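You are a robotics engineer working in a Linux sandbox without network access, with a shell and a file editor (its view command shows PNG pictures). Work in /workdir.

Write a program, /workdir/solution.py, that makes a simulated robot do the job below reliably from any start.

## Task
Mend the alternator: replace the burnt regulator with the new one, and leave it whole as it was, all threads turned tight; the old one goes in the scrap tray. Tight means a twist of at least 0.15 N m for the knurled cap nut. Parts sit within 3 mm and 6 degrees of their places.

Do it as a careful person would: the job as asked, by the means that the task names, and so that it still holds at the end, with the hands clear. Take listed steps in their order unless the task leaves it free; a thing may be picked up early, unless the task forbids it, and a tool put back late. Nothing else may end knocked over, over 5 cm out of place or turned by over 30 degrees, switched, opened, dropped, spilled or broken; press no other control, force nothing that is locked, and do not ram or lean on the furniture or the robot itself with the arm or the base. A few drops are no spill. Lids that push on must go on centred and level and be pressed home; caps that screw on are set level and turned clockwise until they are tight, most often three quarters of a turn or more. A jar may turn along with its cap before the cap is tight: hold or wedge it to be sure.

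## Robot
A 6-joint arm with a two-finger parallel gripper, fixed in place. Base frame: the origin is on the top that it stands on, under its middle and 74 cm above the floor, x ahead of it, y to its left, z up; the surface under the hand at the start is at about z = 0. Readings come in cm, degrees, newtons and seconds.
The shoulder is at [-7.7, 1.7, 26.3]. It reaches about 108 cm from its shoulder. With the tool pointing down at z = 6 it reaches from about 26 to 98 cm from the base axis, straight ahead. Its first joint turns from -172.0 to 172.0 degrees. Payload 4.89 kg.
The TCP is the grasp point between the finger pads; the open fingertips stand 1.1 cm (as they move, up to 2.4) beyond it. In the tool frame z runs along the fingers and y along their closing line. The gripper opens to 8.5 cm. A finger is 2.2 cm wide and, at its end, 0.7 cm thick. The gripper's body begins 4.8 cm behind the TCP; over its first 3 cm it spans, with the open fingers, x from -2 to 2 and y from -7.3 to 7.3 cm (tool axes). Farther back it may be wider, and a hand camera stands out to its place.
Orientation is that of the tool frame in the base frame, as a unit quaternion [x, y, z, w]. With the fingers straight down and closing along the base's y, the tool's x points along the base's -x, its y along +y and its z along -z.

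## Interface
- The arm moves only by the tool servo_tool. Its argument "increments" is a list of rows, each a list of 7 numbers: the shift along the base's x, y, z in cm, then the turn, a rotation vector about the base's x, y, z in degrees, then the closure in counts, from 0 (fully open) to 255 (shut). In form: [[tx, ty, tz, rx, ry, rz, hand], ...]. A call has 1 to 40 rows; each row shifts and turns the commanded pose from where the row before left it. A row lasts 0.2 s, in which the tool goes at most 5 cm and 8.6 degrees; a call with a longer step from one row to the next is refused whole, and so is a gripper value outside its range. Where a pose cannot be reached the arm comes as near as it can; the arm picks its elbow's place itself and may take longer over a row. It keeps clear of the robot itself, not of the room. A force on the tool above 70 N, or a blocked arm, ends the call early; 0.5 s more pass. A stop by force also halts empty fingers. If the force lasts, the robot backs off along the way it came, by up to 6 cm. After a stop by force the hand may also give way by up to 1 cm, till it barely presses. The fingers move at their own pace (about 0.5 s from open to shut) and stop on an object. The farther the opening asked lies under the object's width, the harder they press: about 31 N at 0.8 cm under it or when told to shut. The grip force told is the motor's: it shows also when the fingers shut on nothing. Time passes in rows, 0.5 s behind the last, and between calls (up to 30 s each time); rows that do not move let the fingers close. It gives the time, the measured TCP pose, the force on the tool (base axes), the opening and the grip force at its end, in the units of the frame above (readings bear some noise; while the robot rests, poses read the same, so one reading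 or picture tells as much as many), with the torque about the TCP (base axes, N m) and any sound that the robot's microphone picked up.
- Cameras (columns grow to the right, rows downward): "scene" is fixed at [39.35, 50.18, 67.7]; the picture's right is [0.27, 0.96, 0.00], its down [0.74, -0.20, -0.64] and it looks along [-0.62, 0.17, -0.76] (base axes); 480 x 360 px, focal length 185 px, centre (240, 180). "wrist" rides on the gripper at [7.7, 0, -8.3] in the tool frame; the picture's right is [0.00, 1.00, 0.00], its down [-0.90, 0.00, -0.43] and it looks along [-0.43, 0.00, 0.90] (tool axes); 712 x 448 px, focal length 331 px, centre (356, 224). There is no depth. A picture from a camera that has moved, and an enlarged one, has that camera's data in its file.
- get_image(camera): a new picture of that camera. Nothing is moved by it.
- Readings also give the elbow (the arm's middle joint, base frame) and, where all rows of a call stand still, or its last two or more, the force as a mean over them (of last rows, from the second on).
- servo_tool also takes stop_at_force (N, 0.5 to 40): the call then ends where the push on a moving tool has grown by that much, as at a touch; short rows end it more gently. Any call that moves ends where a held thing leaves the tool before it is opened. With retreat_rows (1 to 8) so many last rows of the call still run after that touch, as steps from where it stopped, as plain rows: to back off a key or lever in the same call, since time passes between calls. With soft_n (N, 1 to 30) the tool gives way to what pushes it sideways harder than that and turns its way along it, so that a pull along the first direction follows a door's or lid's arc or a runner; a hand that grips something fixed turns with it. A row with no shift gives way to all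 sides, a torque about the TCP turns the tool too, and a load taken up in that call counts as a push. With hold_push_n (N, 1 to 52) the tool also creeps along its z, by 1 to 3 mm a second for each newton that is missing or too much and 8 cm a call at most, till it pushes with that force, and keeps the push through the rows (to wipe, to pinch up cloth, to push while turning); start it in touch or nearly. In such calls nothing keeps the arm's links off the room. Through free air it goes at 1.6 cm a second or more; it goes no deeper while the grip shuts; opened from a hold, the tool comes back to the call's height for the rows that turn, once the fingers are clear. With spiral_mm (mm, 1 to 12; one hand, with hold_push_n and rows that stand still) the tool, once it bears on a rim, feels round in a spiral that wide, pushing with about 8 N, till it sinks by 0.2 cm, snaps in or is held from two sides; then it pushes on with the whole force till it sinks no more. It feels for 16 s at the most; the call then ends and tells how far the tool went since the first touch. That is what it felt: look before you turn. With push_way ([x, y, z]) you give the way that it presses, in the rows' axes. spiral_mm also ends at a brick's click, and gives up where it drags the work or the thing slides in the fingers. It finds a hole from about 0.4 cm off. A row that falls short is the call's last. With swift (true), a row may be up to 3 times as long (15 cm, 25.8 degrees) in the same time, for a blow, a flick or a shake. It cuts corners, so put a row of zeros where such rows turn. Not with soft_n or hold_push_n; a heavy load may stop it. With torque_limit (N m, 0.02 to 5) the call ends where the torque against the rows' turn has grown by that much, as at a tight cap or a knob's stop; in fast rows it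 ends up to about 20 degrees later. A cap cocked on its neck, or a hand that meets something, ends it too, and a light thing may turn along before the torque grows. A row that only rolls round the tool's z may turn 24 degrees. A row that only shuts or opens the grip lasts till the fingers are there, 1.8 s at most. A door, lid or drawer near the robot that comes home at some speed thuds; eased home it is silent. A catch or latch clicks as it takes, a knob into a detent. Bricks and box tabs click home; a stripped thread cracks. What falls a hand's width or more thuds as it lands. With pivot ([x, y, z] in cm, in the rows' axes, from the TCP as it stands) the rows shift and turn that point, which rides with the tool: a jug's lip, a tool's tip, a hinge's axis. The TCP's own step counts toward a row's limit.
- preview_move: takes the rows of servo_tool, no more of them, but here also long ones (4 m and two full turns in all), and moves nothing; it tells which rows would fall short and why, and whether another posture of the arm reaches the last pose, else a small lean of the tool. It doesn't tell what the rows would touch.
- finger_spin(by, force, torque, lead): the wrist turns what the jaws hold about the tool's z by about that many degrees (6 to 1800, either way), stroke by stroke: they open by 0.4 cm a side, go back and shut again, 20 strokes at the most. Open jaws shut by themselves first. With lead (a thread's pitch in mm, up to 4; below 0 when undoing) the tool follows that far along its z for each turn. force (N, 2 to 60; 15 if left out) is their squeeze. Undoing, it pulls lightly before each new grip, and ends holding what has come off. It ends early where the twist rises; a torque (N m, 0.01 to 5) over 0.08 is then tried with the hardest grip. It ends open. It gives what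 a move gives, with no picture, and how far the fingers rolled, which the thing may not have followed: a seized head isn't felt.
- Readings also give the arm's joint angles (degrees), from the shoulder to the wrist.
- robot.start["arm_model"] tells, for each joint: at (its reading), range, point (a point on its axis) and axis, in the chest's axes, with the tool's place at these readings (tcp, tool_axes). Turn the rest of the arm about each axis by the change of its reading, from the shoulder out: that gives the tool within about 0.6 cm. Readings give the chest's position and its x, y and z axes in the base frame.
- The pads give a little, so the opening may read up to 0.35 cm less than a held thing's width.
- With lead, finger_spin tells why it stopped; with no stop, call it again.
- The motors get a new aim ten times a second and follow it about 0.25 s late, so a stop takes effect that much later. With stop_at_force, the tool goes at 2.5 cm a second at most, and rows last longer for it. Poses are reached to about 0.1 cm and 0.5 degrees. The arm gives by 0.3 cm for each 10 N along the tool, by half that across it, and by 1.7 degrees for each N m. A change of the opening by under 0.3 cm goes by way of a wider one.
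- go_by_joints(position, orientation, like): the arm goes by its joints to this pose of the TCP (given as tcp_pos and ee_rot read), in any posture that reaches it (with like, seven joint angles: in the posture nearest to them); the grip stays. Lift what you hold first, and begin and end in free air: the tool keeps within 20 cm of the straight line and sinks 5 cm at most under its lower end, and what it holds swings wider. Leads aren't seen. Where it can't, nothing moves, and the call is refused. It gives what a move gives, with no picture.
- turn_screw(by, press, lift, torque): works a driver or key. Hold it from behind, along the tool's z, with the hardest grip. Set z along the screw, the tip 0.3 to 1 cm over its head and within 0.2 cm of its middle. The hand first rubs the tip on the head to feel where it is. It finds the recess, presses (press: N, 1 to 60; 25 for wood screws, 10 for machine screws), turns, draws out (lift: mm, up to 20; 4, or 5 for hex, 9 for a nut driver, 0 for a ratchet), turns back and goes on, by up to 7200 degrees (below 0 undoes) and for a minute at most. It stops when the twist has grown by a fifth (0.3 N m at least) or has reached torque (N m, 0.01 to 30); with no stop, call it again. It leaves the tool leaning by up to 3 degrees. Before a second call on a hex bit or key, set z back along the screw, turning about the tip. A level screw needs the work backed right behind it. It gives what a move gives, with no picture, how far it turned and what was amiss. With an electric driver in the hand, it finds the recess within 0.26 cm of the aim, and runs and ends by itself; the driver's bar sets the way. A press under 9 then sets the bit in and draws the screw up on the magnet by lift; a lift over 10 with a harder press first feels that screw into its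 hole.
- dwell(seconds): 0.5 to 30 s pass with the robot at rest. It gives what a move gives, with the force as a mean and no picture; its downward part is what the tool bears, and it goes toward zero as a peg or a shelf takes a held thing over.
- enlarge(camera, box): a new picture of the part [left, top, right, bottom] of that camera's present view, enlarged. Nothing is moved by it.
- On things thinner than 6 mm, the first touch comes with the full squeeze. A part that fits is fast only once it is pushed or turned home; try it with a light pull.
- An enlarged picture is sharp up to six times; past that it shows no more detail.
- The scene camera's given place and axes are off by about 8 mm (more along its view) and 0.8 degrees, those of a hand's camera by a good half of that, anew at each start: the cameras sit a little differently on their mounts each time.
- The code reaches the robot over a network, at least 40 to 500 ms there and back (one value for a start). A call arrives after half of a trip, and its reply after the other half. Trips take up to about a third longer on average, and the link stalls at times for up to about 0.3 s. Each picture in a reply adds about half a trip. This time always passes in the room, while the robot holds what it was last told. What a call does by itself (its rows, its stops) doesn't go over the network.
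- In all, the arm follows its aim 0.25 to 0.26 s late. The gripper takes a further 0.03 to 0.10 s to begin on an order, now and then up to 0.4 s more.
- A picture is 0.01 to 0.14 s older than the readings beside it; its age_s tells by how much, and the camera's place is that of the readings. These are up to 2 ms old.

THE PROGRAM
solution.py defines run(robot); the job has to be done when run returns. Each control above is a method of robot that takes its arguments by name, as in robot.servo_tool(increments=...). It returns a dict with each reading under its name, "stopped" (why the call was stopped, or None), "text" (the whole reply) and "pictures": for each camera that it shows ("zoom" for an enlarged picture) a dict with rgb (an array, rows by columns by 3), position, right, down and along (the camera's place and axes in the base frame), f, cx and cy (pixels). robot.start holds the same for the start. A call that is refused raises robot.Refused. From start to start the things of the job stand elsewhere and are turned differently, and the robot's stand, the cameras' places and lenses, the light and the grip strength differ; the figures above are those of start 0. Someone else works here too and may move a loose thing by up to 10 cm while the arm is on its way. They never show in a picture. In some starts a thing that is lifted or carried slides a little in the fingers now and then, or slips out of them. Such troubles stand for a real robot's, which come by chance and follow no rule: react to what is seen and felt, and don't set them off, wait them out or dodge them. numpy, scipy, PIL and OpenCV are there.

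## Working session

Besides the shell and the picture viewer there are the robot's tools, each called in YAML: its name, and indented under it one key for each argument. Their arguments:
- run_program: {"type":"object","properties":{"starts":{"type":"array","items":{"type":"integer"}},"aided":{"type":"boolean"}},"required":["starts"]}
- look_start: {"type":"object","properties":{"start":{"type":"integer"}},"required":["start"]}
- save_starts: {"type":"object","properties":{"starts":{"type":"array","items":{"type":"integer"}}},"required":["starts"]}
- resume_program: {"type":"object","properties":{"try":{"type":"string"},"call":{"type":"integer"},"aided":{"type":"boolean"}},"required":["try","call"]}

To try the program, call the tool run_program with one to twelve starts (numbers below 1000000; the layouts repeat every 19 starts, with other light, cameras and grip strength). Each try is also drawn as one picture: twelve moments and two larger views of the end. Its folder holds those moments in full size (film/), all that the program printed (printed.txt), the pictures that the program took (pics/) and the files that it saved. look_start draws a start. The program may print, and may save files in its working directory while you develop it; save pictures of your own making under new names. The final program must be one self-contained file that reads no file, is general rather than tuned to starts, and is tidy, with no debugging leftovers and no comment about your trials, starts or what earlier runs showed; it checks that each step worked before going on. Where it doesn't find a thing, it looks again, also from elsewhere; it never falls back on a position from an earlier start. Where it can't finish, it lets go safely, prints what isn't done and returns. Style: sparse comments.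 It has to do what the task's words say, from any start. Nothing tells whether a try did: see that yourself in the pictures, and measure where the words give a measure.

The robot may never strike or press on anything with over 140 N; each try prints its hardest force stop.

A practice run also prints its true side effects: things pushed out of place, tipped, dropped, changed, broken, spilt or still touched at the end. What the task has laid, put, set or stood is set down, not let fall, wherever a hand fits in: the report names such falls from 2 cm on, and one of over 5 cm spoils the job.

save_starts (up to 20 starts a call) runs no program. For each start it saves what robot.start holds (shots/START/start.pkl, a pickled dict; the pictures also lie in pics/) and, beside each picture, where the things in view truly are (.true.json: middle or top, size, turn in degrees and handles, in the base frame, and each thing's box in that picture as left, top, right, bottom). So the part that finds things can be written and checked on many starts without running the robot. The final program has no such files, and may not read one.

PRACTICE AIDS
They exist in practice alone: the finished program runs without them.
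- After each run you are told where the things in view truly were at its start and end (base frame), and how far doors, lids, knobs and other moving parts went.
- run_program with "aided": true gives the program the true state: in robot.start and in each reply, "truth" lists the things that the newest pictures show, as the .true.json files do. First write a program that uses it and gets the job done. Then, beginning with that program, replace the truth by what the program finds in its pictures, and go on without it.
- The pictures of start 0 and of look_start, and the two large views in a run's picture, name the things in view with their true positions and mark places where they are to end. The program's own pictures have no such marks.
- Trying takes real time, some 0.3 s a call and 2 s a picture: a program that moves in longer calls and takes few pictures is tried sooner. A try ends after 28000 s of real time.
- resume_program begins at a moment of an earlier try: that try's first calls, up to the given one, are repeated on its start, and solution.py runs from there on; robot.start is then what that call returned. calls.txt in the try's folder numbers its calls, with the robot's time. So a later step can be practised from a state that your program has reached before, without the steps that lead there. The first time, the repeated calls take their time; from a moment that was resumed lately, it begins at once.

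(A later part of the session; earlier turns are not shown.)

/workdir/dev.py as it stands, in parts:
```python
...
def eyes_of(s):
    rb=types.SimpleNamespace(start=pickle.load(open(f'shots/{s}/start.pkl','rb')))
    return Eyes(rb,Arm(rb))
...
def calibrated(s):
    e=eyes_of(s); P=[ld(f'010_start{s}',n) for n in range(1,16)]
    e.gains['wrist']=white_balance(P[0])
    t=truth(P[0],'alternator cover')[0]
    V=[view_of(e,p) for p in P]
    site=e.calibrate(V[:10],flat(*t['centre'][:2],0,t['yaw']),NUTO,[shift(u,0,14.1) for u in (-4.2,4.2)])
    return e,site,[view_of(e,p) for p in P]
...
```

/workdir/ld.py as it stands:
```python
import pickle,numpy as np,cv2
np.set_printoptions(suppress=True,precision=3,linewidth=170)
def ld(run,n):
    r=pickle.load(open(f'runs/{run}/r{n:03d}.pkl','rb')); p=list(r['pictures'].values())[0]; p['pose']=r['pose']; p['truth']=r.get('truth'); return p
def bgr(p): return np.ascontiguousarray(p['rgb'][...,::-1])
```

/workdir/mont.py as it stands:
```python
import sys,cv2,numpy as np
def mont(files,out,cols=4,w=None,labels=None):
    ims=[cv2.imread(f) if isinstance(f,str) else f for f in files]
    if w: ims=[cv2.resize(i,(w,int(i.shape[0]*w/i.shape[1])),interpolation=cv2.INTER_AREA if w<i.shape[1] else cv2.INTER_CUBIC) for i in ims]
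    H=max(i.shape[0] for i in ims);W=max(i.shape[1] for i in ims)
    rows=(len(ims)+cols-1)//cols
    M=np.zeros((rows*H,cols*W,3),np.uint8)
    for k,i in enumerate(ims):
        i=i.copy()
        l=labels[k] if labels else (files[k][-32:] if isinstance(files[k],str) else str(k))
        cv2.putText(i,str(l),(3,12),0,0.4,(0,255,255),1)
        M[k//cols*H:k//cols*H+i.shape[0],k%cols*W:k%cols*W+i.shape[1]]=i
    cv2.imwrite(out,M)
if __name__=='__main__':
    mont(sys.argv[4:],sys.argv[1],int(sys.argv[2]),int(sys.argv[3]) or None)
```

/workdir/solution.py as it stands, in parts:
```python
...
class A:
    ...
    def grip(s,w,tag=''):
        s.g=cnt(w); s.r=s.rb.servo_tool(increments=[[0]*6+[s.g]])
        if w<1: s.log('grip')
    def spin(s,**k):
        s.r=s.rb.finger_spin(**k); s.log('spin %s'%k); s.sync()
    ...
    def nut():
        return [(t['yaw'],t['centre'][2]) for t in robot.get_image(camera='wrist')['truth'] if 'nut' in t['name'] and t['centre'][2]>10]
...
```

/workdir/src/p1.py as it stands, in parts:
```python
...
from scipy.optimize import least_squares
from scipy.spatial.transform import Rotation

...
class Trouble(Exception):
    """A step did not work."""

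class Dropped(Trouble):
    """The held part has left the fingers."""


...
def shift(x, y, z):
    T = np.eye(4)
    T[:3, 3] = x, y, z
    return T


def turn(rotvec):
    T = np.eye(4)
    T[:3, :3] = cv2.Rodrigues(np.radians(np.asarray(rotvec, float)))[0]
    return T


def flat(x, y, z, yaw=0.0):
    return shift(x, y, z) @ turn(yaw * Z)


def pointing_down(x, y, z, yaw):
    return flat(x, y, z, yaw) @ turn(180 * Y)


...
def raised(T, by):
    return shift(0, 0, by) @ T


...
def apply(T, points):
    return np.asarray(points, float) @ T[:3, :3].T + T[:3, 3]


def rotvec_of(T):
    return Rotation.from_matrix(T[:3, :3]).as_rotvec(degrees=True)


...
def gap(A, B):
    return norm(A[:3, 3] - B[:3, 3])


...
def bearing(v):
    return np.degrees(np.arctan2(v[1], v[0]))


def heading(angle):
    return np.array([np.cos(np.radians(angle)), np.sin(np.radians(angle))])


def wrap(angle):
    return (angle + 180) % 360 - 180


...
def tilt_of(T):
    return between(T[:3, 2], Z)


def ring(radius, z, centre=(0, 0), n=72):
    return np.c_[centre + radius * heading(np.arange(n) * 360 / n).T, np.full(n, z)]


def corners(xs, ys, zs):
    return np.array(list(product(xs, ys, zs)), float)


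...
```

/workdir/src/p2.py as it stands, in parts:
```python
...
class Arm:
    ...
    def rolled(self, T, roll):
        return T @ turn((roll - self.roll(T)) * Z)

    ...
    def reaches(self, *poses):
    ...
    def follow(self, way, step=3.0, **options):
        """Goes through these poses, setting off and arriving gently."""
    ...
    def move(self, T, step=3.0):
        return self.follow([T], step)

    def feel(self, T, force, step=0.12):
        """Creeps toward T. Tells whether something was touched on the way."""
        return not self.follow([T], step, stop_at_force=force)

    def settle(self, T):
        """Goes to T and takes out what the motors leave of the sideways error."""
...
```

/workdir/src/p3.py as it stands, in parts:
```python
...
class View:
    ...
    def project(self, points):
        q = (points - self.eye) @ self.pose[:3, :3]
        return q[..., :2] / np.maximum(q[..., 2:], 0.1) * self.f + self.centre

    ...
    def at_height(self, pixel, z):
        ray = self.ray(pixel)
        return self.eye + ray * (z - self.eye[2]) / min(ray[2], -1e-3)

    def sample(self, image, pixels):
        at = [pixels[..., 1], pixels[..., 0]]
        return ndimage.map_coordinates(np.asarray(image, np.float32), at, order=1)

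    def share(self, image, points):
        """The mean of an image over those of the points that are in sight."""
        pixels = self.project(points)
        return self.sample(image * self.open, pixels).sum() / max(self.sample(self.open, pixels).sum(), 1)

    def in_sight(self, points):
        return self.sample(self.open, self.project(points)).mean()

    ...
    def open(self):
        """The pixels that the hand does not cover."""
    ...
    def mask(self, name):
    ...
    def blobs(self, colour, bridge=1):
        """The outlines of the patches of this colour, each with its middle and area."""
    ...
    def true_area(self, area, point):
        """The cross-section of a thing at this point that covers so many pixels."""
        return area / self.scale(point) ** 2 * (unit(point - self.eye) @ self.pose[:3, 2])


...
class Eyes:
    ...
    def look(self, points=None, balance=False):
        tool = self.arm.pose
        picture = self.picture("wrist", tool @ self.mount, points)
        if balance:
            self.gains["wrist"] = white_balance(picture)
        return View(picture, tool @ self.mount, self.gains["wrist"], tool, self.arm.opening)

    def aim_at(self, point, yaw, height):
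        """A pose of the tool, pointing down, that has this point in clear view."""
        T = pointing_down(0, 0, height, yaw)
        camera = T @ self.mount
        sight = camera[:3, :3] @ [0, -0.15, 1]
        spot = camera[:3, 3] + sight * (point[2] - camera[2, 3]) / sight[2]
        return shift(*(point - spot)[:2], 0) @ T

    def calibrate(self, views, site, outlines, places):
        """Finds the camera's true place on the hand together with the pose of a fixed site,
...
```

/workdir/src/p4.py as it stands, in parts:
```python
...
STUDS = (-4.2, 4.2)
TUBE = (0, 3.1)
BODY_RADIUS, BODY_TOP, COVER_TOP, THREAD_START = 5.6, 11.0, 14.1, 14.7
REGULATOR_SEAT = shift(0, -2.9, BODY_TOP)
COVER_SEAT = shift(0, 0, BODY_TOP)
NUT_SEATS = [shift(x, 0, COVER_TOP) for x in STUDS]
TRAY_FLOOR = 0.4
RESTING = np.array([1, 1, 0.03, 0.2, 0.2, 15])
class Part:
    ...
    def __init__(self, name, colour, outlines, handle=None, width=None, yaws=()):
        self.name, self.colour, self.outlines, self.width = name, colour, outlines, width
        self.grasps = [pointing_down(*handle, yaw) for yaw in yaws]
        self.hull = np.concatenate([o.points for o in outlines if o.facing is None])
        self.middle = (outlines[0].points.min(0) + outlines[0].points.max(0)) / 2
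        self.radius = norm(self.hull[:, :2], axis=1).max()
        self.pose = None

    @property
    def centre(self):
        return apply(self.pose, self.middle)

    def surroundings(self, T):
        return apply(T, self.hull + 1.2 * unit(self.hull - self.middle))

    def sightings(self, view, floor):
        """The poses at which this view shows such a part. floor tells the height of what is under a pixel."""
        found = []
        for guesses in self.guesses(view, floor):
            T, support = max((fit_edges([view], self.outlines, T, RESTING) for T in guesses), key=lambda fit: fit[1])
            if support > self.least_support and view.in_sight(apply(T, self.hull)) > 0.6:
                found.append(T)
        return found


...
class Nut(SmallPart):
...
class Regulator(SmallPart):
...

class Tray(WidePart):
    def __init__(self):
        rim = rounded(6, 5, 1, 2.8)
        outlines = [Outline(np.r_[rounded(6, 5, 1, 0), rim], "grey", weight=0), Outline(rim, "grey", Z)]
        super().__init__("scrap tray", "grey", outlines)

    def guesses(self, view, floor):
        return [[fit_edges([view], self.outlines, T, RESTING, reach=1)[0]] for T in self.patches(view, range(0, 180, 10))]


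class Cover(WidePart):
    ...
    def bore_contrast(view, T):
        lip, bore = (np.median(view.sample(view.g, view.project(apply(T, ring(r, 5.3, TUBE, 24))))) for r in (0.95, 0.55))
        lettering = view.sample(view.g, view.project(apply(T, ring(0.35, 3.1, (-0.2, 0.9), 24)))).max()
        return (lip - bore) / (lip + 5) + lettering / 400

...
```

View /workdir/tmp/m.png

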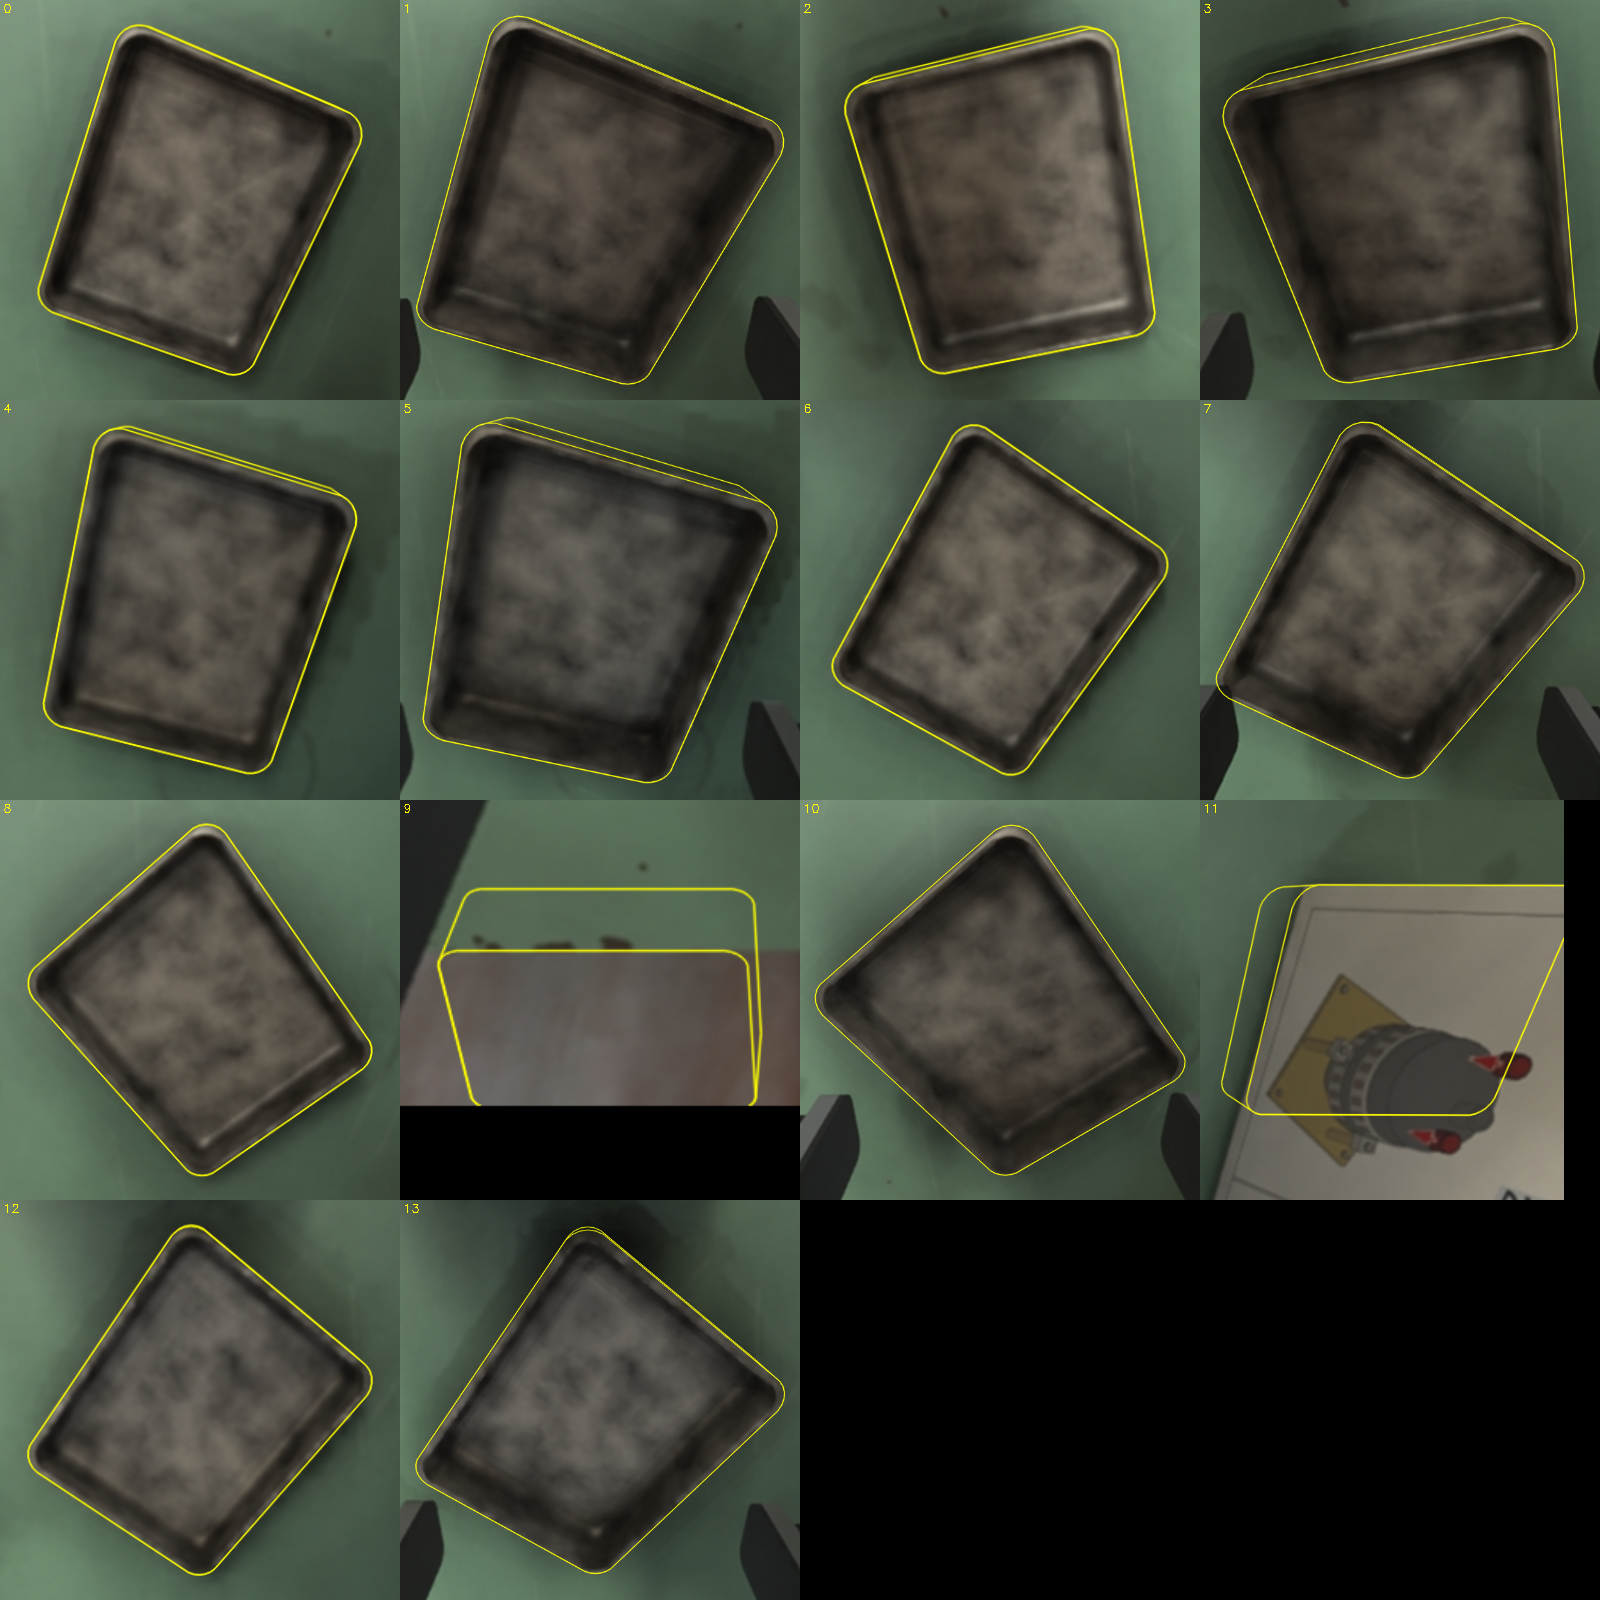

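```bash
cd /workdir && python3 - <<'EOF'
import re
s=open('src/p4.py').read()
s=s.replace('''        self.pose = None

    @property''','''        skin = np.linspace(self.hull, np.roll(self.hull, 1, axis=0), 14).reshape(-1, 3)
        self.skin = skin[np.unique(np.round(skin / 0.7), axis=0, return_index=True)[1]]
        self.pose = None

    @property''')
s=s.replace('''        found = []
        for guesses in self.guesses(view, floor):
            T, support = max((fit_edges([view], self.outlines, T, RESTING) for T in guesses), key=lambda fit: fit[1])
            if support > self.least_support and view.in_sight(apply(T, self.hull)) > 0.6:
                found.append(T)
        return found
''','''        fits = [self.confirm(view, guesses) for guesses in self.guesses(view, floor)]
        return [T for T in fits if T is not None]

    def confirm(self, view, guesses, slack=RESTING):
        """The best fit from these guesses, if it is a good one."""
        slack = slack * np.array([1, 1, 1, 1, 1, not self.round])
        T, support = max((fit_edges([view], self.outlines, T, slack) for T in guesses), key=lambda fit: fit[1])
        return T if support > self.least_support and view.in_sight(apply(T, self.hull)) > 0.6 else None
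''')
s=s.replace('''class Tray(WidePart):
''','''class Tray(WidePart):
    least_support = 0.74

''')
open('src/p4.py','w').write(s)
EOF
cat > src/p5.py <<'EOF'
def nut_pairs(view, tolerance):
    """Frames of the alternator as pairs of red patches suggest them, the likeliest first."""
    spots = [(view.at_height(pixel, COVER_TOP + 0.8), area) for _, pixel, area in view.blobs("red")]
    spots = [point for point, area in spots if 2 < view.true_area(area, point) < 9]
    pairs = []
    for a, b in combinations(spots, 2):
        site = flat(*(a + b)[:2] / 2, 0, bearing(b - a))
        miss = abs(norm(b - a) - np.ptp(STUDS))
        cover = view.share(view.mask("grey") & (view.g < 130), apply(site, ring(2.2, COVER_TOP)))
        plate = view.share(view.mask("yellow"), apply(site, np.r_[ring(6.7, 0.5), corners((-6, 6), (-6, 6), [0.5] * 9)]))
        if miss < tolerance and cover > 0.4:
            pairs.append((miss - cover - 5 * min(plate, 0.2), site))
    return [site for _, site in sorted(pairs, key=lambda pair: pair[0])]


# ---------------------------------------------------------------- the bench

TALLEST = 28.0


class Bench:
    """What is in the hand's way, as columns: rows of x, y and top. What was never seen counts as tall."""

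    def __init__(self, site, views, parts):
        self.site, self.parts = site, parts
        axis = np.arange(-60, 61)
        self.clutter = apply(site, corners(axis, axis, [TALLEST]))
        for view in views:
            self.carve(view)
        self.clear(site, 11.5)
        axis = np.arange(-7, 7.1, 0.7)
        plate = corners(axis, axis, [1])
        plate[norm(plate[:, :2], axis=1) < BODY_RADIUS, 2] = BODY_TOP
        posts = [ring(0.5, top, centre, 8) for centre, top in [((x, 0), 15) for x in STUDS] + [(TUBE, 15.5), ((0, 0), 13.6)]]
        self.alternator = apply(site, np.concatenate([plate, ring(BODY_RADIUS, BODY_TOP), ring(7.5, 7)] + posts))

    def carve(self, view):
        """Takes away all through which this view shows the bare bench. Chips in the paint count as bare."""
        labels, _ = ndimage.label(~view.mask("bench"))
        bare = view.mask("bench") | (np.bincount(labels.ravel()) < (2.5 * view.f / view.eye[2]) ** 2)[labels]
        for z in np.arange(0, min(TALLEST, view.eye[2] - 5), 1.5):
            higher = np.flatnonzero(self.clutter[:, 2] > z)
            points = np.c_[self.clutter[higher, :2], np.full(len(higher), z)]
            self.clutter[higher[view.sample(bare, view.project(points)) > 0.99], 2] = z
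        self.clutter = self.clutter[self.clutter[:, 2] > 0]

    def clear(self, T, radius):
        self.clutter = self.clutter[norm(self.clutter[:, :2] - T[:2, 3], axis=1) > radius]

    def columns(self, but=None):
        known = [apply(part.pose, part.skin) for part in self.parts if part.pose is not None and part is not but]
        return np.concatenate([self.clutter, self.alternator] + known)

    def near(self, balls, but, margin):
        """For each ball and each column about them: how far it is to the side, and how far the ball is above it."""
        columns, reach = self.columns(but), balls[:, 3:] + margin
        low, high = (balls[:, :2] - reach).min(0), (balls[:, :2] + reach).max(0)
        columns = columns[((columns[:, :2] > low) & (columns[:, :2] < high)).all(1)]
        return cdist(balls[:, :2], columns[:, :2]), balls[:, 2:3] - columns[:, 2]

    def crowding(self, balls, but, margin=3.0):
        aside, above = self.near(balls, but, margin)
        room = np.hypot(aside, np.maximum(above, 0)).min(1, initial=99) - balls[:, 3]
        return (np.maximum(1 - room / margin, 0) ** 2).sum() + 10 * np.maximum(-room, 0).sum()

    def lift(self, balls, but, margin=2.0):
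        """How far these balls must rise to be clear of everything."""
        aside, above = self.near(balls, but, margin)
        depth = (balls[:, 3:] + margin) ** 2 - aside ** 2
        over_bench = (margin + balls[:, 3] - balls[:, 2]).max(initial=0)
        return (np.sqrt(depth[depth > 0]) - above[depth > 0]).max(initial=over_bench)

    def free_spots(self, part, start):
        """Bare places for a part, with room for the hand and not far from start, the best first."""
        spots = apply(self.site, np.concatenate([ring(r, 0, n=36) for r in range(12, 32, 2)]))
        room = cKDTree(self.columns(part)[:, :2]).query(spots[:, :2])[0] - part.radius
        walls = cKDTree(self.clutter[self.clutter[:, 2] > 8, :2]).query(spots[:, :2])[0]
        merit = np.minimum(room, 6) + 0.5 * np.minimum(walls, 14) - 0.15 * norm((spots - start)[:, :2], axis=1)
        return [spots[i] for i in np.argsort(-merit) if room[i] > 1.5]


EOF
cat > src/p6.py <<'EOF'
# ---------------------------------------------------------------- the job

HIGH = 32.0
HOVER = 4.0
PITCH = 1.0
TWIST = 0.25


class Job:
    def __init__(self, robot):
        self.arm = Arm(robot)
        self.eyes = Eyes(robot, self.arm)
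        self.nuts = [Nut(), Nut()]
        self.cover, self.tray = Cover(), Tray()
        self.old, self.new = Regulator("burnt regulator", "brown"), Regulator("new regulator", "blue")
        self.parts = self.nuts + [self.cover, self.tray, self.old, self.new]
        self.site = self.bench = None
        self.held = self.hold = None

    # ---- getting about

    def balls(self, T):
        balls = self.arm.balls(T, self.arm.opening)
        if self.held:
            balls = np.r_[balls, np.pad(apply(T @ self.hold, self.held.skin), ((0, 0), (0, 1)))]
        return balls

    def travel(self, T):
        """Up, across above everything on the way, and down to T."""
        arm = self.arm
        steps = 2 + int(max(gap(arm.aim, T) / 2, abs(arm.roll(T) - arm.roll(arm.aim)) / 10))
        path = arm.arc(arm.aim, T, np.linspace(0, 1, steps))
        height = HIGH
        if self.bench:
            height = min(max(P[2, 3] + self.bench.lift(self.balls(P), self.held) for P in path), HIGH + 4)
        path = [raised(P, height - P[2, 3]) for P in path]
        for leg in (path[:1], path[1:], [T]):
            if not np.allclose(leg[-1], arm.aim, atol=0.05) and not arm.follow(leg):
                raise Trouble("the arm was stopped on its way")

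    def easiest(self, options, poses, part, opening=None, extra=lambda option: 0):
        """The option whose poses of the tool are in reach and leave the hand the most room."""
        arm = self.arm

        def cost(option):
            rolls = np.array([arm.roll(T) for T in [arm.aim] + poses(option)])
            crowding = sum(self.bench.crowding(arm.balls(T, opening or arm.opening), part) for T in poses(option))
            return crowding + abs(np.diff(rolls)).sum() / 300 + ((rolls[1:] / ROLL_LIMIT) ** 6).sum() + extra(option)

        for option in sorted((o for o in options if all(map(arm.in_range, poses(o)))), key=cost)[:30]:
            if arm.reaches(*poses(option)):
                return option
        raise Trouble(f"the arm has no way to reach where the {part.name} is or goes")

    # ---- looking

    def survey(self):
        """Finds the alternator, first in the scene camera's pictures, else by going round with the hand's."""
        arm, eyes = self.arm, self.eyes
        scene = eyes.scene()
        spots = [site[:3, 3] for view in (scene, eyes.look()) for site in nut_pairs(view, 2)[:3]]
        middle = scene.at_height(scene.centre, 0)
        spots += [middle] + [np.r_[arm.foot + 50 * heading(bearing(middle[:2] - arm.foot) + a), 0] for a in (35, -35, 70, -70)]
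        for spot in spots:
            above = arm.rolled(pointing_down(*spot[:2], HIGH, 0), 0)
            if not arm.reaches(above):
                continue
            self.travel(above)
            for site in nut_pairs(eyes.look(balance=True), 1.2)[:2]:
                try:
                    return self.study(site)
                except Trouble as trouble:
                    print(trouble)
                    self.bench = None
        raise Trouble("the alternator was not found")

    def study(self, site):
        """Views the alternator from all sides: for its pose, the camera's mount and the room about it."""
        arm, eyes = self.arm, self.eyes
        views = []

        def look_down(T, height, roll):
            self.travel(arm.rolled(pointing_down(*T[:2, 3], height, 0), roll))
            views.append(eyes.look())

        for roll in (-135, -45, 45, 135):
            look_down(site, HIGH, roll)
        site = eyes.calibrate(views, site, self.nuts[0].outlines, NUT_SEATS)
        self.bench = Bench(site, views, self.parts)
        for roll, seat in zip((135, 45, -45, -135), NUT_SEATS * 2):
            look_down(site @ seat, 20, roll)
        site = eyes.calibrate(views, site, self.nuts[0].outlines, NUT_SEATS)
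        self.site = max(site, site @ turn(180 * Z), key=lambda T: sum(Cover.bore_contrast(v, T @ COVER_SEAT) for v in views))
        self.bench = Bench(self.site, views, self.parts)
        for part, seat in zip(self.nuts + [self.cover, self.old], NUT_SEATS + [COVER_SEAT, REGULATOR_SEAT]):
            part.pose = self.site @ seat
        for part in (self.new, self.tray):
            any(self.sight(part, view) for view in views[:4])

    def floor(self, view, pixel):
        """The height of what a small thing at this pixel would lie on."""
        top = COVER_TOP if self.is_at(self.cover, COVER_SEAT) else BODY_TOP
        if norm((view.at_height(pixel, top + 1) - self.site[:3, 3])[:2]) < BODY_RADIUS:
            return top
        point = view.at_height(pixel, 1.5)
        if self.in_tray(point):
            return TRAY_FLOOR
        return PLATE_TOP if abs(apply(inv(self.site), point)[:2]).max() < 7 else 0

    def in_tray(self, points):
        return self.tray.pose is not None and (abs(apply(inv(self.tray.pose), points)) < [5.8, 4.8, 5]).all()

    def is_at(self, part, seat, play=0.25):
        off = inv(self.site @ seat) @ part.pose
        return norm(off[:3, 3]) < play and (tilt_of(off) if part.round else norm(rotvec_of(off))) < 3

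    def stud_under(self, nut):
        """The seat of the stud that this nut is on, if it is on one."""
        for seat in NUT_SEATS:
            off = inv(self.site @ seat) @ nut.pose
            if norm(off[:2, 3]) < 0.6 and abs(off[2, 3]) < 1.2 and tilt_of(off) < 10:
                return seat
        return None

    def sight(self, part, view):
        """Notes where this view shows the part. Tells whether it does."""
        T = None if part.pose is None else part.confirm(view, [part.pose])
        if T is None or gap(T, part.pose) > 0.3:
            twins = [other.pose for other in self.nuts if other is not part and other.colour == part.colour]
            found = [T for T in part.sightings(view, self.floor) if all(gap(T, twin) > 1.5 for twin in twins)]
            T = min(found, key=lambda T: gap(T, self.site if part.pose is None else part.pose), default=None)
        if T is None:
            return False
        part.pose = T
        if part.round and self.stud_under(part) is not None:
            seat = self.site @ self.stud_under(part)
            T = part.confirm(view, [seat, raised(seat, 0.6)], slack=np.array([0.005, 0.005, 1, 0.1, 0.1, 0]))
            part.pose = part.pose if T is None else T
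        return True

    def face(self, part, point, height, yaws=range(0, 360, 30)):
        """Brings the camera to where nothing hides this point."""
        def hidden(T):
            sight = np.linspace(point, (T @ self.eyes.mount)[:3, 3], 10)[2:]
            return self.bench.crowding(np.c_[sight, np.ones(8)], part, margin=2)

        poses = [self.eyes.aim_at(point, yaw, height) for yaw in yaws]
        poses = [raised(T, min(self.bench.lift(self.balls(T), self.held), HIGH + 2 - height)) for T in poses]
        self.travel(self.easiest(poses, lambda T: [T], part, extra=lambda T: hidden(T) + T[2, 3] / 5))

    def look_for(self, part):
        """Looks from where the hand is: closely at the part's last place, then all round."""
        return (part.pose is not None and self.sight(part, self.eyes.look(part.surroundings(part.pose)))
                or self.sight(part, self.eyes.look()))

    def locate(self, part):
        """Looks where the part was last, then from other sides, then over the whole bench."""
        yaw = bearing(-self.arm.aim[:3, 0])
        lookouts = [(point, HIGH, bearing(point - self.site[:3, 3]) + np.array([180, 150, 210]))
                    for point in apply(self.site, ring(20, 0, n=6))]
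        if part.pose is not None:
            last = part.centre
            lookouts.sort(key=lambda lookout: norm(lookout[0] - last))
            lookouts[:0] = [(last, last[2] + 5 + 1.6 * part.radius, yaw + np.arange(0, 360, 30))] + [
                (last, HIGH - 4, yaw + turned + np.array([0, -30, 30])) for turned in (120, 240, 0)]
        for point, height, yaws in lookouts:
            try:
                self.face(part, point, height, yaws)
            except NoWay:
                continue
            if self.look_for(part):
                return
        raise Trouble(f"the {part.name} is nowhere to be seen")

    # ---- handling

    def reach_for(self, part, seat=None):
        """Brings the open fingers round the part, in a way that also suits its seat."""
        arm, opening = self.arm, part.width + 1.6

        def poses(grasp):
            return [part.pose @ grasp] + ([] if seat is None or part.round else [self.site @ seat @ grasp])

        for _ in range(4):
            grasp = self.easiest(part.grasps, poses, part, opening)
            planned = part.pose
            arm.grip(opening)
            self.travel(raised(planned @ grasp, HOVER))
            if not self.look_for(part):
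                self.locate(part)
            elif gap(planned, part.pose) < 0.6 and norm(rotvec_of(inv(planned) @ part.pose)) < 10:
                T = part.pose @ grasp
                arm.settle(raised(T, 2.6))
                if arm.feel(T, 6, step=0.35):
                    raise Trouble(f"the fingers met something on their way to the {part.name}")
                return
        raise Trouble(f"the {part.name} does not stay where it was seen")

    def pick(self, part, seat=None):
        arm = self.arm
        self.reach_for(part, seat)
        hold = inv(arm.pose) @ part.pose
        if part.round and self.stud_under(part) is not None:
            self.unscrew()
        else:
            arm.grip(0)
        if abs(arm.opening - part.width) > 0.45:
            raise Trouble(f"the fingers did not get hold of the {part.name}")
        self.held, self.hold = part, shift(0, -(hold @ part.grasps[0])[1, 3], 0) @ hold
        self.check_hold(slid=False)
        if arm.feel(raised(arm.aim, 5 if part is self.cover else 3), 25, step=0.45):
            arm.move(part.pose @ inv(self.hold), 0.5)
            self.release()
            raise Trouble(f"the {part.name} does not come free")

    def check_hold(self, slid=True):
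        """Sees how the part sits in the fingers."""
        part, tool = self.held, self.arm.pose
        view = self.eyes.look(part.surroundings(tool @ self.hold))
        pivot = tool @ shift(0, 0, 1.6)
        twist = 8 * (part is self.cover) + 0.3 * (not part.round)
        fits = [fit_edges([view], part.outlines, tool @ self.hold, np.array(slack), pivot)
                for slack in [(0.2, 0.05, 0.005, 0.05, 0.1, twist), (0.3, 0.05, 0.2, 0.3, 5, twist)][:1 + slid]]
        T, support = fits[0]
        if gap(T, tool @ self.hold) > 0.06 or support < fits[-1][1] - 0.05:
            T, support = fits[-1]
        if support < 0.45:
            raise Trouble(f"the {part.name} does not sit in the fingers as it should")
        self.hold = inv(tool) @ T

    def carry(self, goals, height):
        """Takes the held part to this height over the easiest of the goals, and gives that goal."""
        goal = self.easiest(goals, lambda T: [T @ inv(self.hold)], self.held, self.held.width + 1.6)
        self.travel(raised(goal, height) @ inv(self.hold))
        self.check_hold()
        return goal

    def lower(self, goal, force, step=0.12):
        """Lets the held part down till it bears. Tells how far above the goal that is."""
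        T = goal @ inv(self.hold)
        self.arm.feel(raised(T, -0.45), force, step)
        return (self.arm.pose - T)[2, 3]

    def release(self):
        part, self.held = self.held, None
        part.pose = self.arm.pose @ self.hold
        self.arm.grip(part.width + 1.4)
        self.arm.move(raised(self.arm.aim, 3), 1.5)

    def set_down(self, goals):
        goal = self.carry(goals, 3.5)
        self.arm.feel(raised(goal, 0.7) @ inv(self.hold), 5, step=0.4)
        if self.lower(goal, 4) > 0.5:
            raise Trouble(f"the {self.held.name} met something before it was down")
        self.release()

    def park(self):
        part = self.held
        now = self.arm.pose @ self.hold
        spots = [s for s in self.bench.free_spots(part, now[:3, 3]) if norm(s[:2] - self.arm.foot) > 35 + part.radius / 2]
        for spot in spots[:40:4]:
            try:
                return self.set_down([flat(*spot, bearing(now[:3, 0]) + yaw) for yaw in range(0, 360, 30)])
            except NoWay:
                continue
        raise Trouble(f"there is no free place for the {part.name}")

    def scrap(self):
        self.locate(self.tray)
        self.set_down([self.tray.pose @ flat(x, y, TRAY_FLOOR, yaw)
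                       for x, y, yaw in product((0, -1, 1), (0, -1, 1), range(0, 360, 45))])

    def insert(self, seat, height):
        """Sets the held part onto its pins or studs, feeling round if it stands on top of them."""
        part = self.held
        goal = self.carry([self.site @ seat @ turn(yaw * Z) for yaw in range(0, 360 if part.round else 1, 30)], height)
        for n, (x, y, _) in enumerate(np.r_[np.zeros((2, 3)), ring(0.09, 0, n=6), ring(0.18, 0, n=10)]):
            tried = shift(x, y, 0) @ goal
            self.arm.settle(raised(tried, height) @ inv(self.hold))
            left = self.lower(tried, 5, step=0.15)
            if left < 0.16:
                return
            height = left + 0.5
            self.arm.move(raised(self.arm.aim, 0.6))
            self.check_hold()
        raise Trouble(f"the {part.name} does not go onto its seat")

    def unscrew(self):
        for _ in range(7):
            why = self.arm.spin(by=-1800, lead=-PITCH, force=25)
            if "come off" in why:
                return
            if why:
                break
        raise Trouble("a cap nut did not come off")

    def screw_on(self):
        for _ in range(7):
            why = self.arm.spin(by=1800, lead=PITCH, force=25, torque=TWIST)
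            if "rose to the torque" in why:
                return
            if why:
                break
        raise Trouble("a cap nut did not turn tight")

    def back_off(self):
        """Frees the hand after a step that went wrong."""
        if self.held and self.arm.opening > 0.5:
            try:
                self.park()
            except Trouble:
                if self.held and self.arm.opening > 0.5:
                    self.arm.feel(raised(self.arm.aim, -self.arm.aim[2, 3]), 4, step=0.3)
        if self.held:
            self.release()
        self.arm.grip(min(self.arm.opening + 1, FULL_OPENING))
        self.arm.move(raised(self.arm.aim, 3), 1.5)

    # ---- the steps

    def persist(self, part, done, act):
        """Acts till the part is seen as it should be."""
        for tries_left in range(5, -1, -1):
            self.locate(part)
            if done():
                return
            if not tries_left:
                raise Trouble(f"the {part.name} could not be brought to its place")
            try:
                act()
            except Trouble as trouble:
                print(f"{trouble}; looking again")
                self.back_off()

    def take_off(self, part):
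        def act():
            self.pick(part)
            self.park()

        self.persist(part, lambda: part.centre[2] < 4, act)

    def scrap_old(self):
        def act():
            self.pick(self.old)
            self.scrap()

        def done():
            if self.old.centre[2] > 4:
                return False
            self.locate(self.tray)
            return self.in_tray(apply(self.old.pose, self.old.hull))

        self.persist(self.old, done, act)

    def fit(self, part, seat, height):
        def act():
            self.pick(part, seat)
            self.insert(seat, height)
            self.release()

        self.persist(part, lambda: self.is_at(part, seat), act)

    def fasten(self, nut, seat):
        tight = []

        def act():
            if self.stud_under(nut) is seat:
                self.reach_for(nut)
            else:
                self.pick(nut)
                self.insert(raised(seat, THREAD_START - COVER_TOP), 1.5)
            self.held, nut.pose = None, self.site @ seat
            self.screw_on()
            tight.append(True)

        self.persist(nut, lambda: tight and self.is_at(nut, seat), act)

    def stand_clear(self):
        self.arm.move(raised(self.arm.aim, max(HIGH - self.arm.aim[2, 3], 0)))

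    def find_things(self):
        self.survey()
        for part in (self.new, self.tray):
            if part.pose is None:
                self.locate(part)
            self.bench.clear(part.pose, part.radius + 2)

    def steps(self):
        return [("finding the things", self.find_things),
                ("taking off the cap nuts", lambda: [self.take_off(nut) for nut in self.nuts]),
                ("taking off the cover", lambda: self.take_off(self.cover)),
                ("putting the burnt regulator in the scrap tray", self.scrap_old),
                ("fitting the new regulator", lambda: self.fit(self.new, REGULATOR_SEAT, 3)),
                ("fitting the cover", lambda: self.fit(self.cover, COVER_SEAT, 5)),
                ("tightening the cap nuts", lambda: [self.fasten(*pair) for pair in zip(self.nuts, NUT_SEATS)])]


def run(robot):
    job = Job(robot)
    steps = job.steps()
    try:
        while steps:
            steps[0][1]()
            print("done:", steps.pop(0)[0])
    except (Trouble, robot.Refused) as trouble:
        print(f"stopped: {trouble}\nnot done: {', '.join(name for name, _ in steps)}")
        job.back_off()
    job.stand_clear()
EOF
python3 - <<'EOF'
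s=open('/workdir/src/p1.py').read()
s=s.replace("from scipy.spatial.transform","from scipy.spatial import cKDTree\nfrom scipy.spatial.distance import cdist\nfrom scipy.spatial.transform")
s=s.replace('''class Dropped(Trouble):''','''class NoWay(Trouble):
    """The arm cannot get there."""


class Dropped(Trouble):''')
open('/workdir/src/p1.py','w').write(s)
s=open('/workdir/src/p6.py').read()
s=s.replace('raise Trouble(f"the arm has no way','raise NoWay(f"the arm has no way')
open('/workdir/src/p6.py','w').write(s)
s=open('/workdir/src/p4.py').read()
s=s.replace('TRAY_FLOOR = 0.4','TRAY_FLOOR, PLATE_TOP = 0.4, 0.6')
open('/workdir/src/p4.py','w').write(s)
EOF
cat > src/dbg.py <<'EOF'


# ---- DEV ONLY
import pickle, time, traceback
np.set_printoptions(suppress=True, precision=2, linewidth=200)
D = dict(n=0, job=None, truth=None)
def _p(T):
    return None if T is None else '%s r%s' % (T[:3, 3].round(2), rotvec_of(T).round(1))
def _loc(T):
    j = D['job']
    return _p(inv(j.site) @ T if j.site is not None and T is not None else T)
def log(*a):
    print('%6.1f' % D['job'].arm.reading['time'], *a)
def _true(part):
    key = {'cover': 'cover', 'cap nut': 'nut', 'scrap tray': 'scrap tray'}.get(part.name, 'regulator')
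    j = D['job']
    ts = [t for t in D['truth'] or [] if key in t['name'] and 'centre' in t]
    return ['%s y%s t%s' % (apply(inv(j.site), t['centre']).round(2), round(wrap(t['yaw'] - bearing(j.site[:, 0]))), t.get('tilt')) for t in ts]
def _wrap(cls, name, after=None, before=None):
    f = getattr(cls, name)
    def g(self, *a, **k):
        if before: before(self, *a, **k)
        r = f(self, *a, **k)
        if after: after(self, r, *a, **k)
        return r
    setattr(cls, name, g)
class _Robot:
    def __init__(s, r): s.r = r; s.start = r.start; s.Refused = r.Refused
    def __getattr__(s, n):
        def f(**k):
            out = getattr(s.r, n)(**k)
            if n in ('get_image', 'enlarge'):
                D['truth'] = out.get('truth'); D['pic'] = list(out['pictures'].values())[0]
            elif n == 'preview_move':
                if out.get('would fall short'): log('   preview:', out['would fall short'][:110])
            else:
                st = out.get('stopped')
                if n == 'finger_spin' or out.get('heard') or (st and "row's line" not in st) or 'out of reach' in out['text'] or 'spiral_mm' in k:
                    known = ('time', 'ee_rot', 'joint angles', 'elbow', 'chest', 'joints allow')
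                    log('   >', n, {a: b for a, b in k.items() if a != 'increments'}, ' | '.join(l for l in out['text'].split('\n') if not l.startswith(known)))
            return out
        return f
def _save(e, view, *a, **k):
    D['n'] += 1; j = D['job']; p = dict(D['pic'])
    p['rgb'] = cv2.imencode('.jpg', p['rgb'], [cv2.IMWRITE_JPEG_QUALITY, 97, cv2.IMWRITE_JPEG_SAMPLING_FACTOR, 0x111111])[1]
    pickle.dump(dict(pic=p, pose=view.pose, gains=e.gains['wrist'], tool=view.tool, opening=view.opening, truth=D['truth'], site=j.site,
                     poses=[q.pose for q in j.parts], held=j.parts.index(j.held) if j.held else None, hold=j.hold, time=j.arm.reading['time']), open('v%03d.pkl' % D['n'], 'wb'))
_fit = fit_edges
def fit_edges(*a, **k):
    r = _fit(*a, **k); D.setdefault('sup', []).append(round(float(r[1]), 2)); return r
def _sup():
    return D.pop('sup', [])[:8]
_wrap(Eyes, 'look', _save)
_wrap(Job, '__init__', lambda j, r, *a: D.update(job=j))
_wrap(Eyes, 'calibrate', lambda e, r, *a: log('site', _p(r), 'mount', e.mount[:3, 3]))
_wrap(Job, 'sight', lambda j, r, part, *a, **k: log('v%d sight' % D['n'], part.name, r, _loc(part.pose), _sup(), *_true(part)))
_wrap(Job, 'check_hold', lambda j, r, *a, **k: log('v%d hold' % D['n'], j.held.name, _p(min((j.hold @ g for g in j.held.grasps), key=lambda T: norm(rotvec_of(T)))), 'w', j.arm.opening, _sup(), 'at', _loc(j.arm.pose @ j.hold), *_true(j.held)))
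_wrap(Job, 'lower', lambda j, r, goal, *a, **k: log('lower left %.2f' % r, 'off', _p(inv(goal) @ j.arm.pose @ j.hold), 'F', j.arm.reading['wrist_force'], 'touch', bool(j.arm.reading['stopped'])))
_wrap(Job, 'find_things', lambda j, r: pickle.dump((j.site, j.bench.columns()), open('bench.pkl', 'wb')))
_run = run
def run(robot):
    t = time.process_time()
    try:
        _run(_Robot(robot))
    finally:
        log('END cpu %.0f' % (time.process_time() - t))
EOF
cat > build.py <<'EOF'
import sys,glob
s=''.join(open(f).read() for f in sorted(glob.glob('/workdir/src/p?.py')))
for extra in sys.argv[1:]: s+=open(f'/workdir/src/{extra}.py').read()
compile(s,'solution.py','exec')
open('/workdir/solution.py','w').write(s); print(s.count('\n'),'lines')
EOF
python3 build.py dbg
cat > t5.py <<'EOF'
from dev import *
import json
for s in range(19):
    e=eyes_of(s)
    t=[t for t in json.load(open(f'shots/{s}/pics/000_scene.true.json'))['things'] if 'cover' in t['name']][0]
    print(s,t['centre'],[[round(norm(T[:2,3]-t['centre'][:2]),1) for T in nut_pairs(e.plain[c],2)] for c in ('scene','wrist')], e.plain['scene'].at_height(e.plain['scene'].centre,0).round())
ims=[]
for s in (0,4,5,6,12,18):
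    e,site,V=calibrated(s); t0=time.time()
    b=Bench(site,[V[k] for k in (0,2,3,4,5,7,8,9)],[]); print(time.time()-t0,[ [round(norm(T[:2,3]-site[:2,3]),1) for T in nut_pairs(V[k],1.2)] for k in (0,1,2,9)],[sum(Cover.bore_contrast(v, T @ COVER_SEAT) for v in V[:10]) for T in (site,site@turn(180*Z))])
    im=np.zeros((121,121),np.uint8); c=apply(inv(site),b.columns())
    im[60-np.round(c[:,1]).astype(int),60+np.round(c[:,0]).astype(int)]=40+c[:,2]*7
    im=cv2.applyColorMap(cv2.resize(im,None,fx=4,fy=4,interpolation=0),cv2.COLORMAP_VIRIDIS)
    for p in (Cover(),Nut()):
        q=apply(inv(site),b.free_spots(p,site[:3,3])[0]); cv2.circle(im,(int(242+4*q[0]),int(242-4*q[1])),int(4*p.radius),(0,0,255))
    ims.append(im)
mont(ims,'tmp/m.png',3)
EOF
python3 t5.py
```

```text
1283 lines
0 [21.5, 52.0, 13.7] [[np.float64(0.6)], [np.float64(0.6)]] [-16.  65.   0.]
1 [37.8, 21.6, 13.7] [[np.float64(1.9)], [np.float64(0.2)]] [77.  3.  0.]
2 [16.5, 52.0, 13.7] [[np.float64(1.3)], [np.float64(0.6)]] [12. 76.  0.]
3 [16.5, 47.0, 13.7] [[np.float64(0.5)], [np.float64(0.4)]] [-4. 72.  0.]
4 [23.5, -52.0, 13.7] [[np.float64(0.6)], [np.float64(0.2)]] [ 18. -52.   0.]
5 [21.5, 52.0, 13.7] [[np.float64(0.5)], [np.float64(1.3)]] [-6. 62.  0.]
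6 [37.0, -21.5, 13.7] [[np.float64(1.6)], []] [80.  6.  0.]
7 [53.4, -20.2, 13.7] [[np.float64(1.2)], []] [ 21. -28.   0.]
8 [52.0, -16.5, 13.7] [[np.float64(1.4)], []] [ 82. -46.   0.]
9 [11.5, 52.0, 13.7] [[np.float64(0.4)], []] [15. 43.  0.]
10 [11.5, 47.0, 13.7] [[np.float64(0.2)], [np.float64(0.4)]] [-25.  61.   0.]
11 [37.0, -21.5, 13.7] [[np.float64(0.1)], []] [ 32. -23.   0.]
12 [41.4, 18.0, 13.7] [[np.float64(1.3)], []] [125. 330.   0.]
13 [11.5, 47.0, 13.7] [[np.float64(0.8)], []] [37. 34.  0.]
14 [37.0, -21.5, 13.7] [[np.float64(0.3)], []] [ 52. -10.   0.]
15 [11.5, 47.0, 13.7] [[np.float64(0.8)], [np.float64(0.5)]] [ 3. 41.  0.]
16 [23.5, -52.0, 13.7] [[np.float64(0.4)], []] [ 48. -44.  -0.]
17 [16.5, 52.0, 13.7] [[np.float64(1.2)], [np.float64(0.7)]] [-16. 102.   0.]
18 [16.5, 47.0, 13.7] [[np.float64(1.1)], []] [-5. 82.  0.]
0.0962378978729248 [[np.float64(0.0)], [], [np.float64(0.0)], [np.float64(0.1)]] [np.float32(9.808519), np.float32(1.2878375)]
0.09154725074768066 [[np.float64(0.1)], [], [np.float64(0.1)], [np.float64(0.0)]] [np.float32(9.447053), np.float32(1.1606582)]
0.10347104072570801 [[np.float64(0.1)], [], [np.float64(0.1)], [np.float64(0.0)]] [np.float32(9.366194), np.float32(1.124647)]
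0.10526585578918457 [[np.float64(0.0)], [], [np.float64(0.0)], [np.float64(0.0)]] [np.float32(10.030987), np.float32(1.3996806)]
0.09228801727294922 [[np.float64(0.0)], [], [np.float64(0.0)], [np.float64(0.0)]] [np.float32(9.628807), np.float32(1.401685)]
0.09670376777648926 [[np.float64(0.0)], [], [np.float64(0.0)], [np.float64(0.1)]] [np.float32(9.226226), np.float32(1.179296)]
```

View /workdir/tmp/m.png

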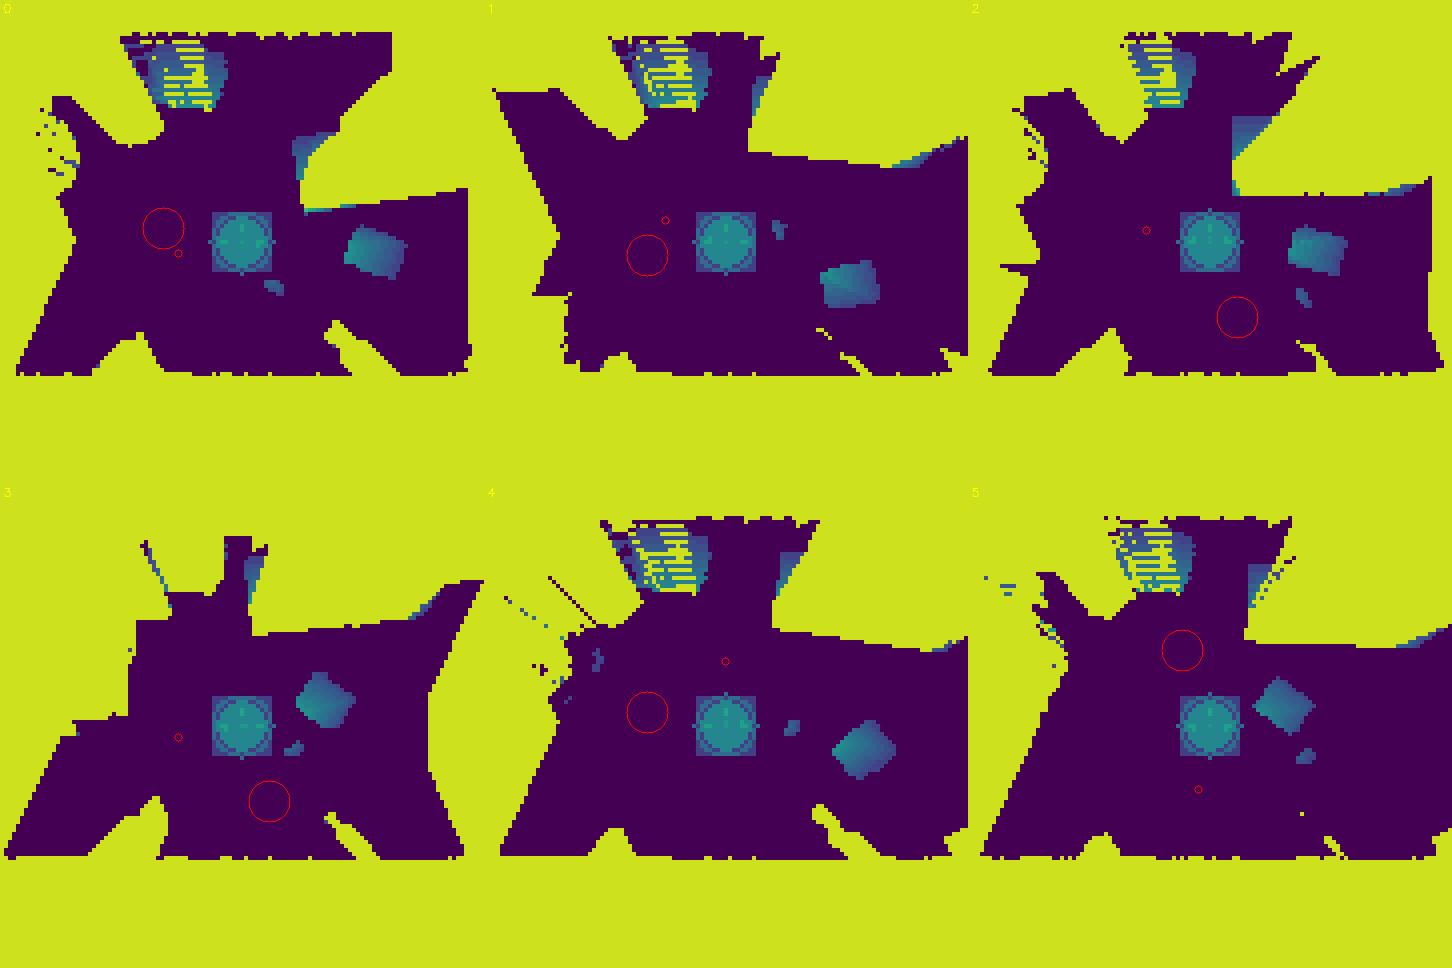

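```bash
cd /workdir && python3 - <<'EOF'
s=open('/workdir/src/p6.py').read()
s=s.replace('''        scene = eyes.scene()
        spots = [site[:3, 3] for view in (scene, eyes.look()) for site in nut_pairs(view, 2)[:3]]
        middle = scene.at_height(scene.centre, 0)
        spots += [middle] + [np.r_[arm.foot + 50 * heading(bearing(middle[:2] - arm.foot) + a), 0] for a in (35, -35, 70, -70)]
''','''        spots = [site[:2, 3] for view in (eyes.scene(), eyes.look()) for site in nut_pairs(view, 2)[:3]]
        spots += [arm.foot + 45 * heading(bearing(arm.aim[:2, 3] - arm.foot) + a) for a in (0, 35, -35, 70, -70)]
''').replace("pointing_down(*spot[:2], HIGH, 0)","pointing_down(*spot, HIGH, 0)")
open('/workdir/src/p6.py','w').write(s)
EOF
python3 build.py dbg
```

```text
1281 lines
```

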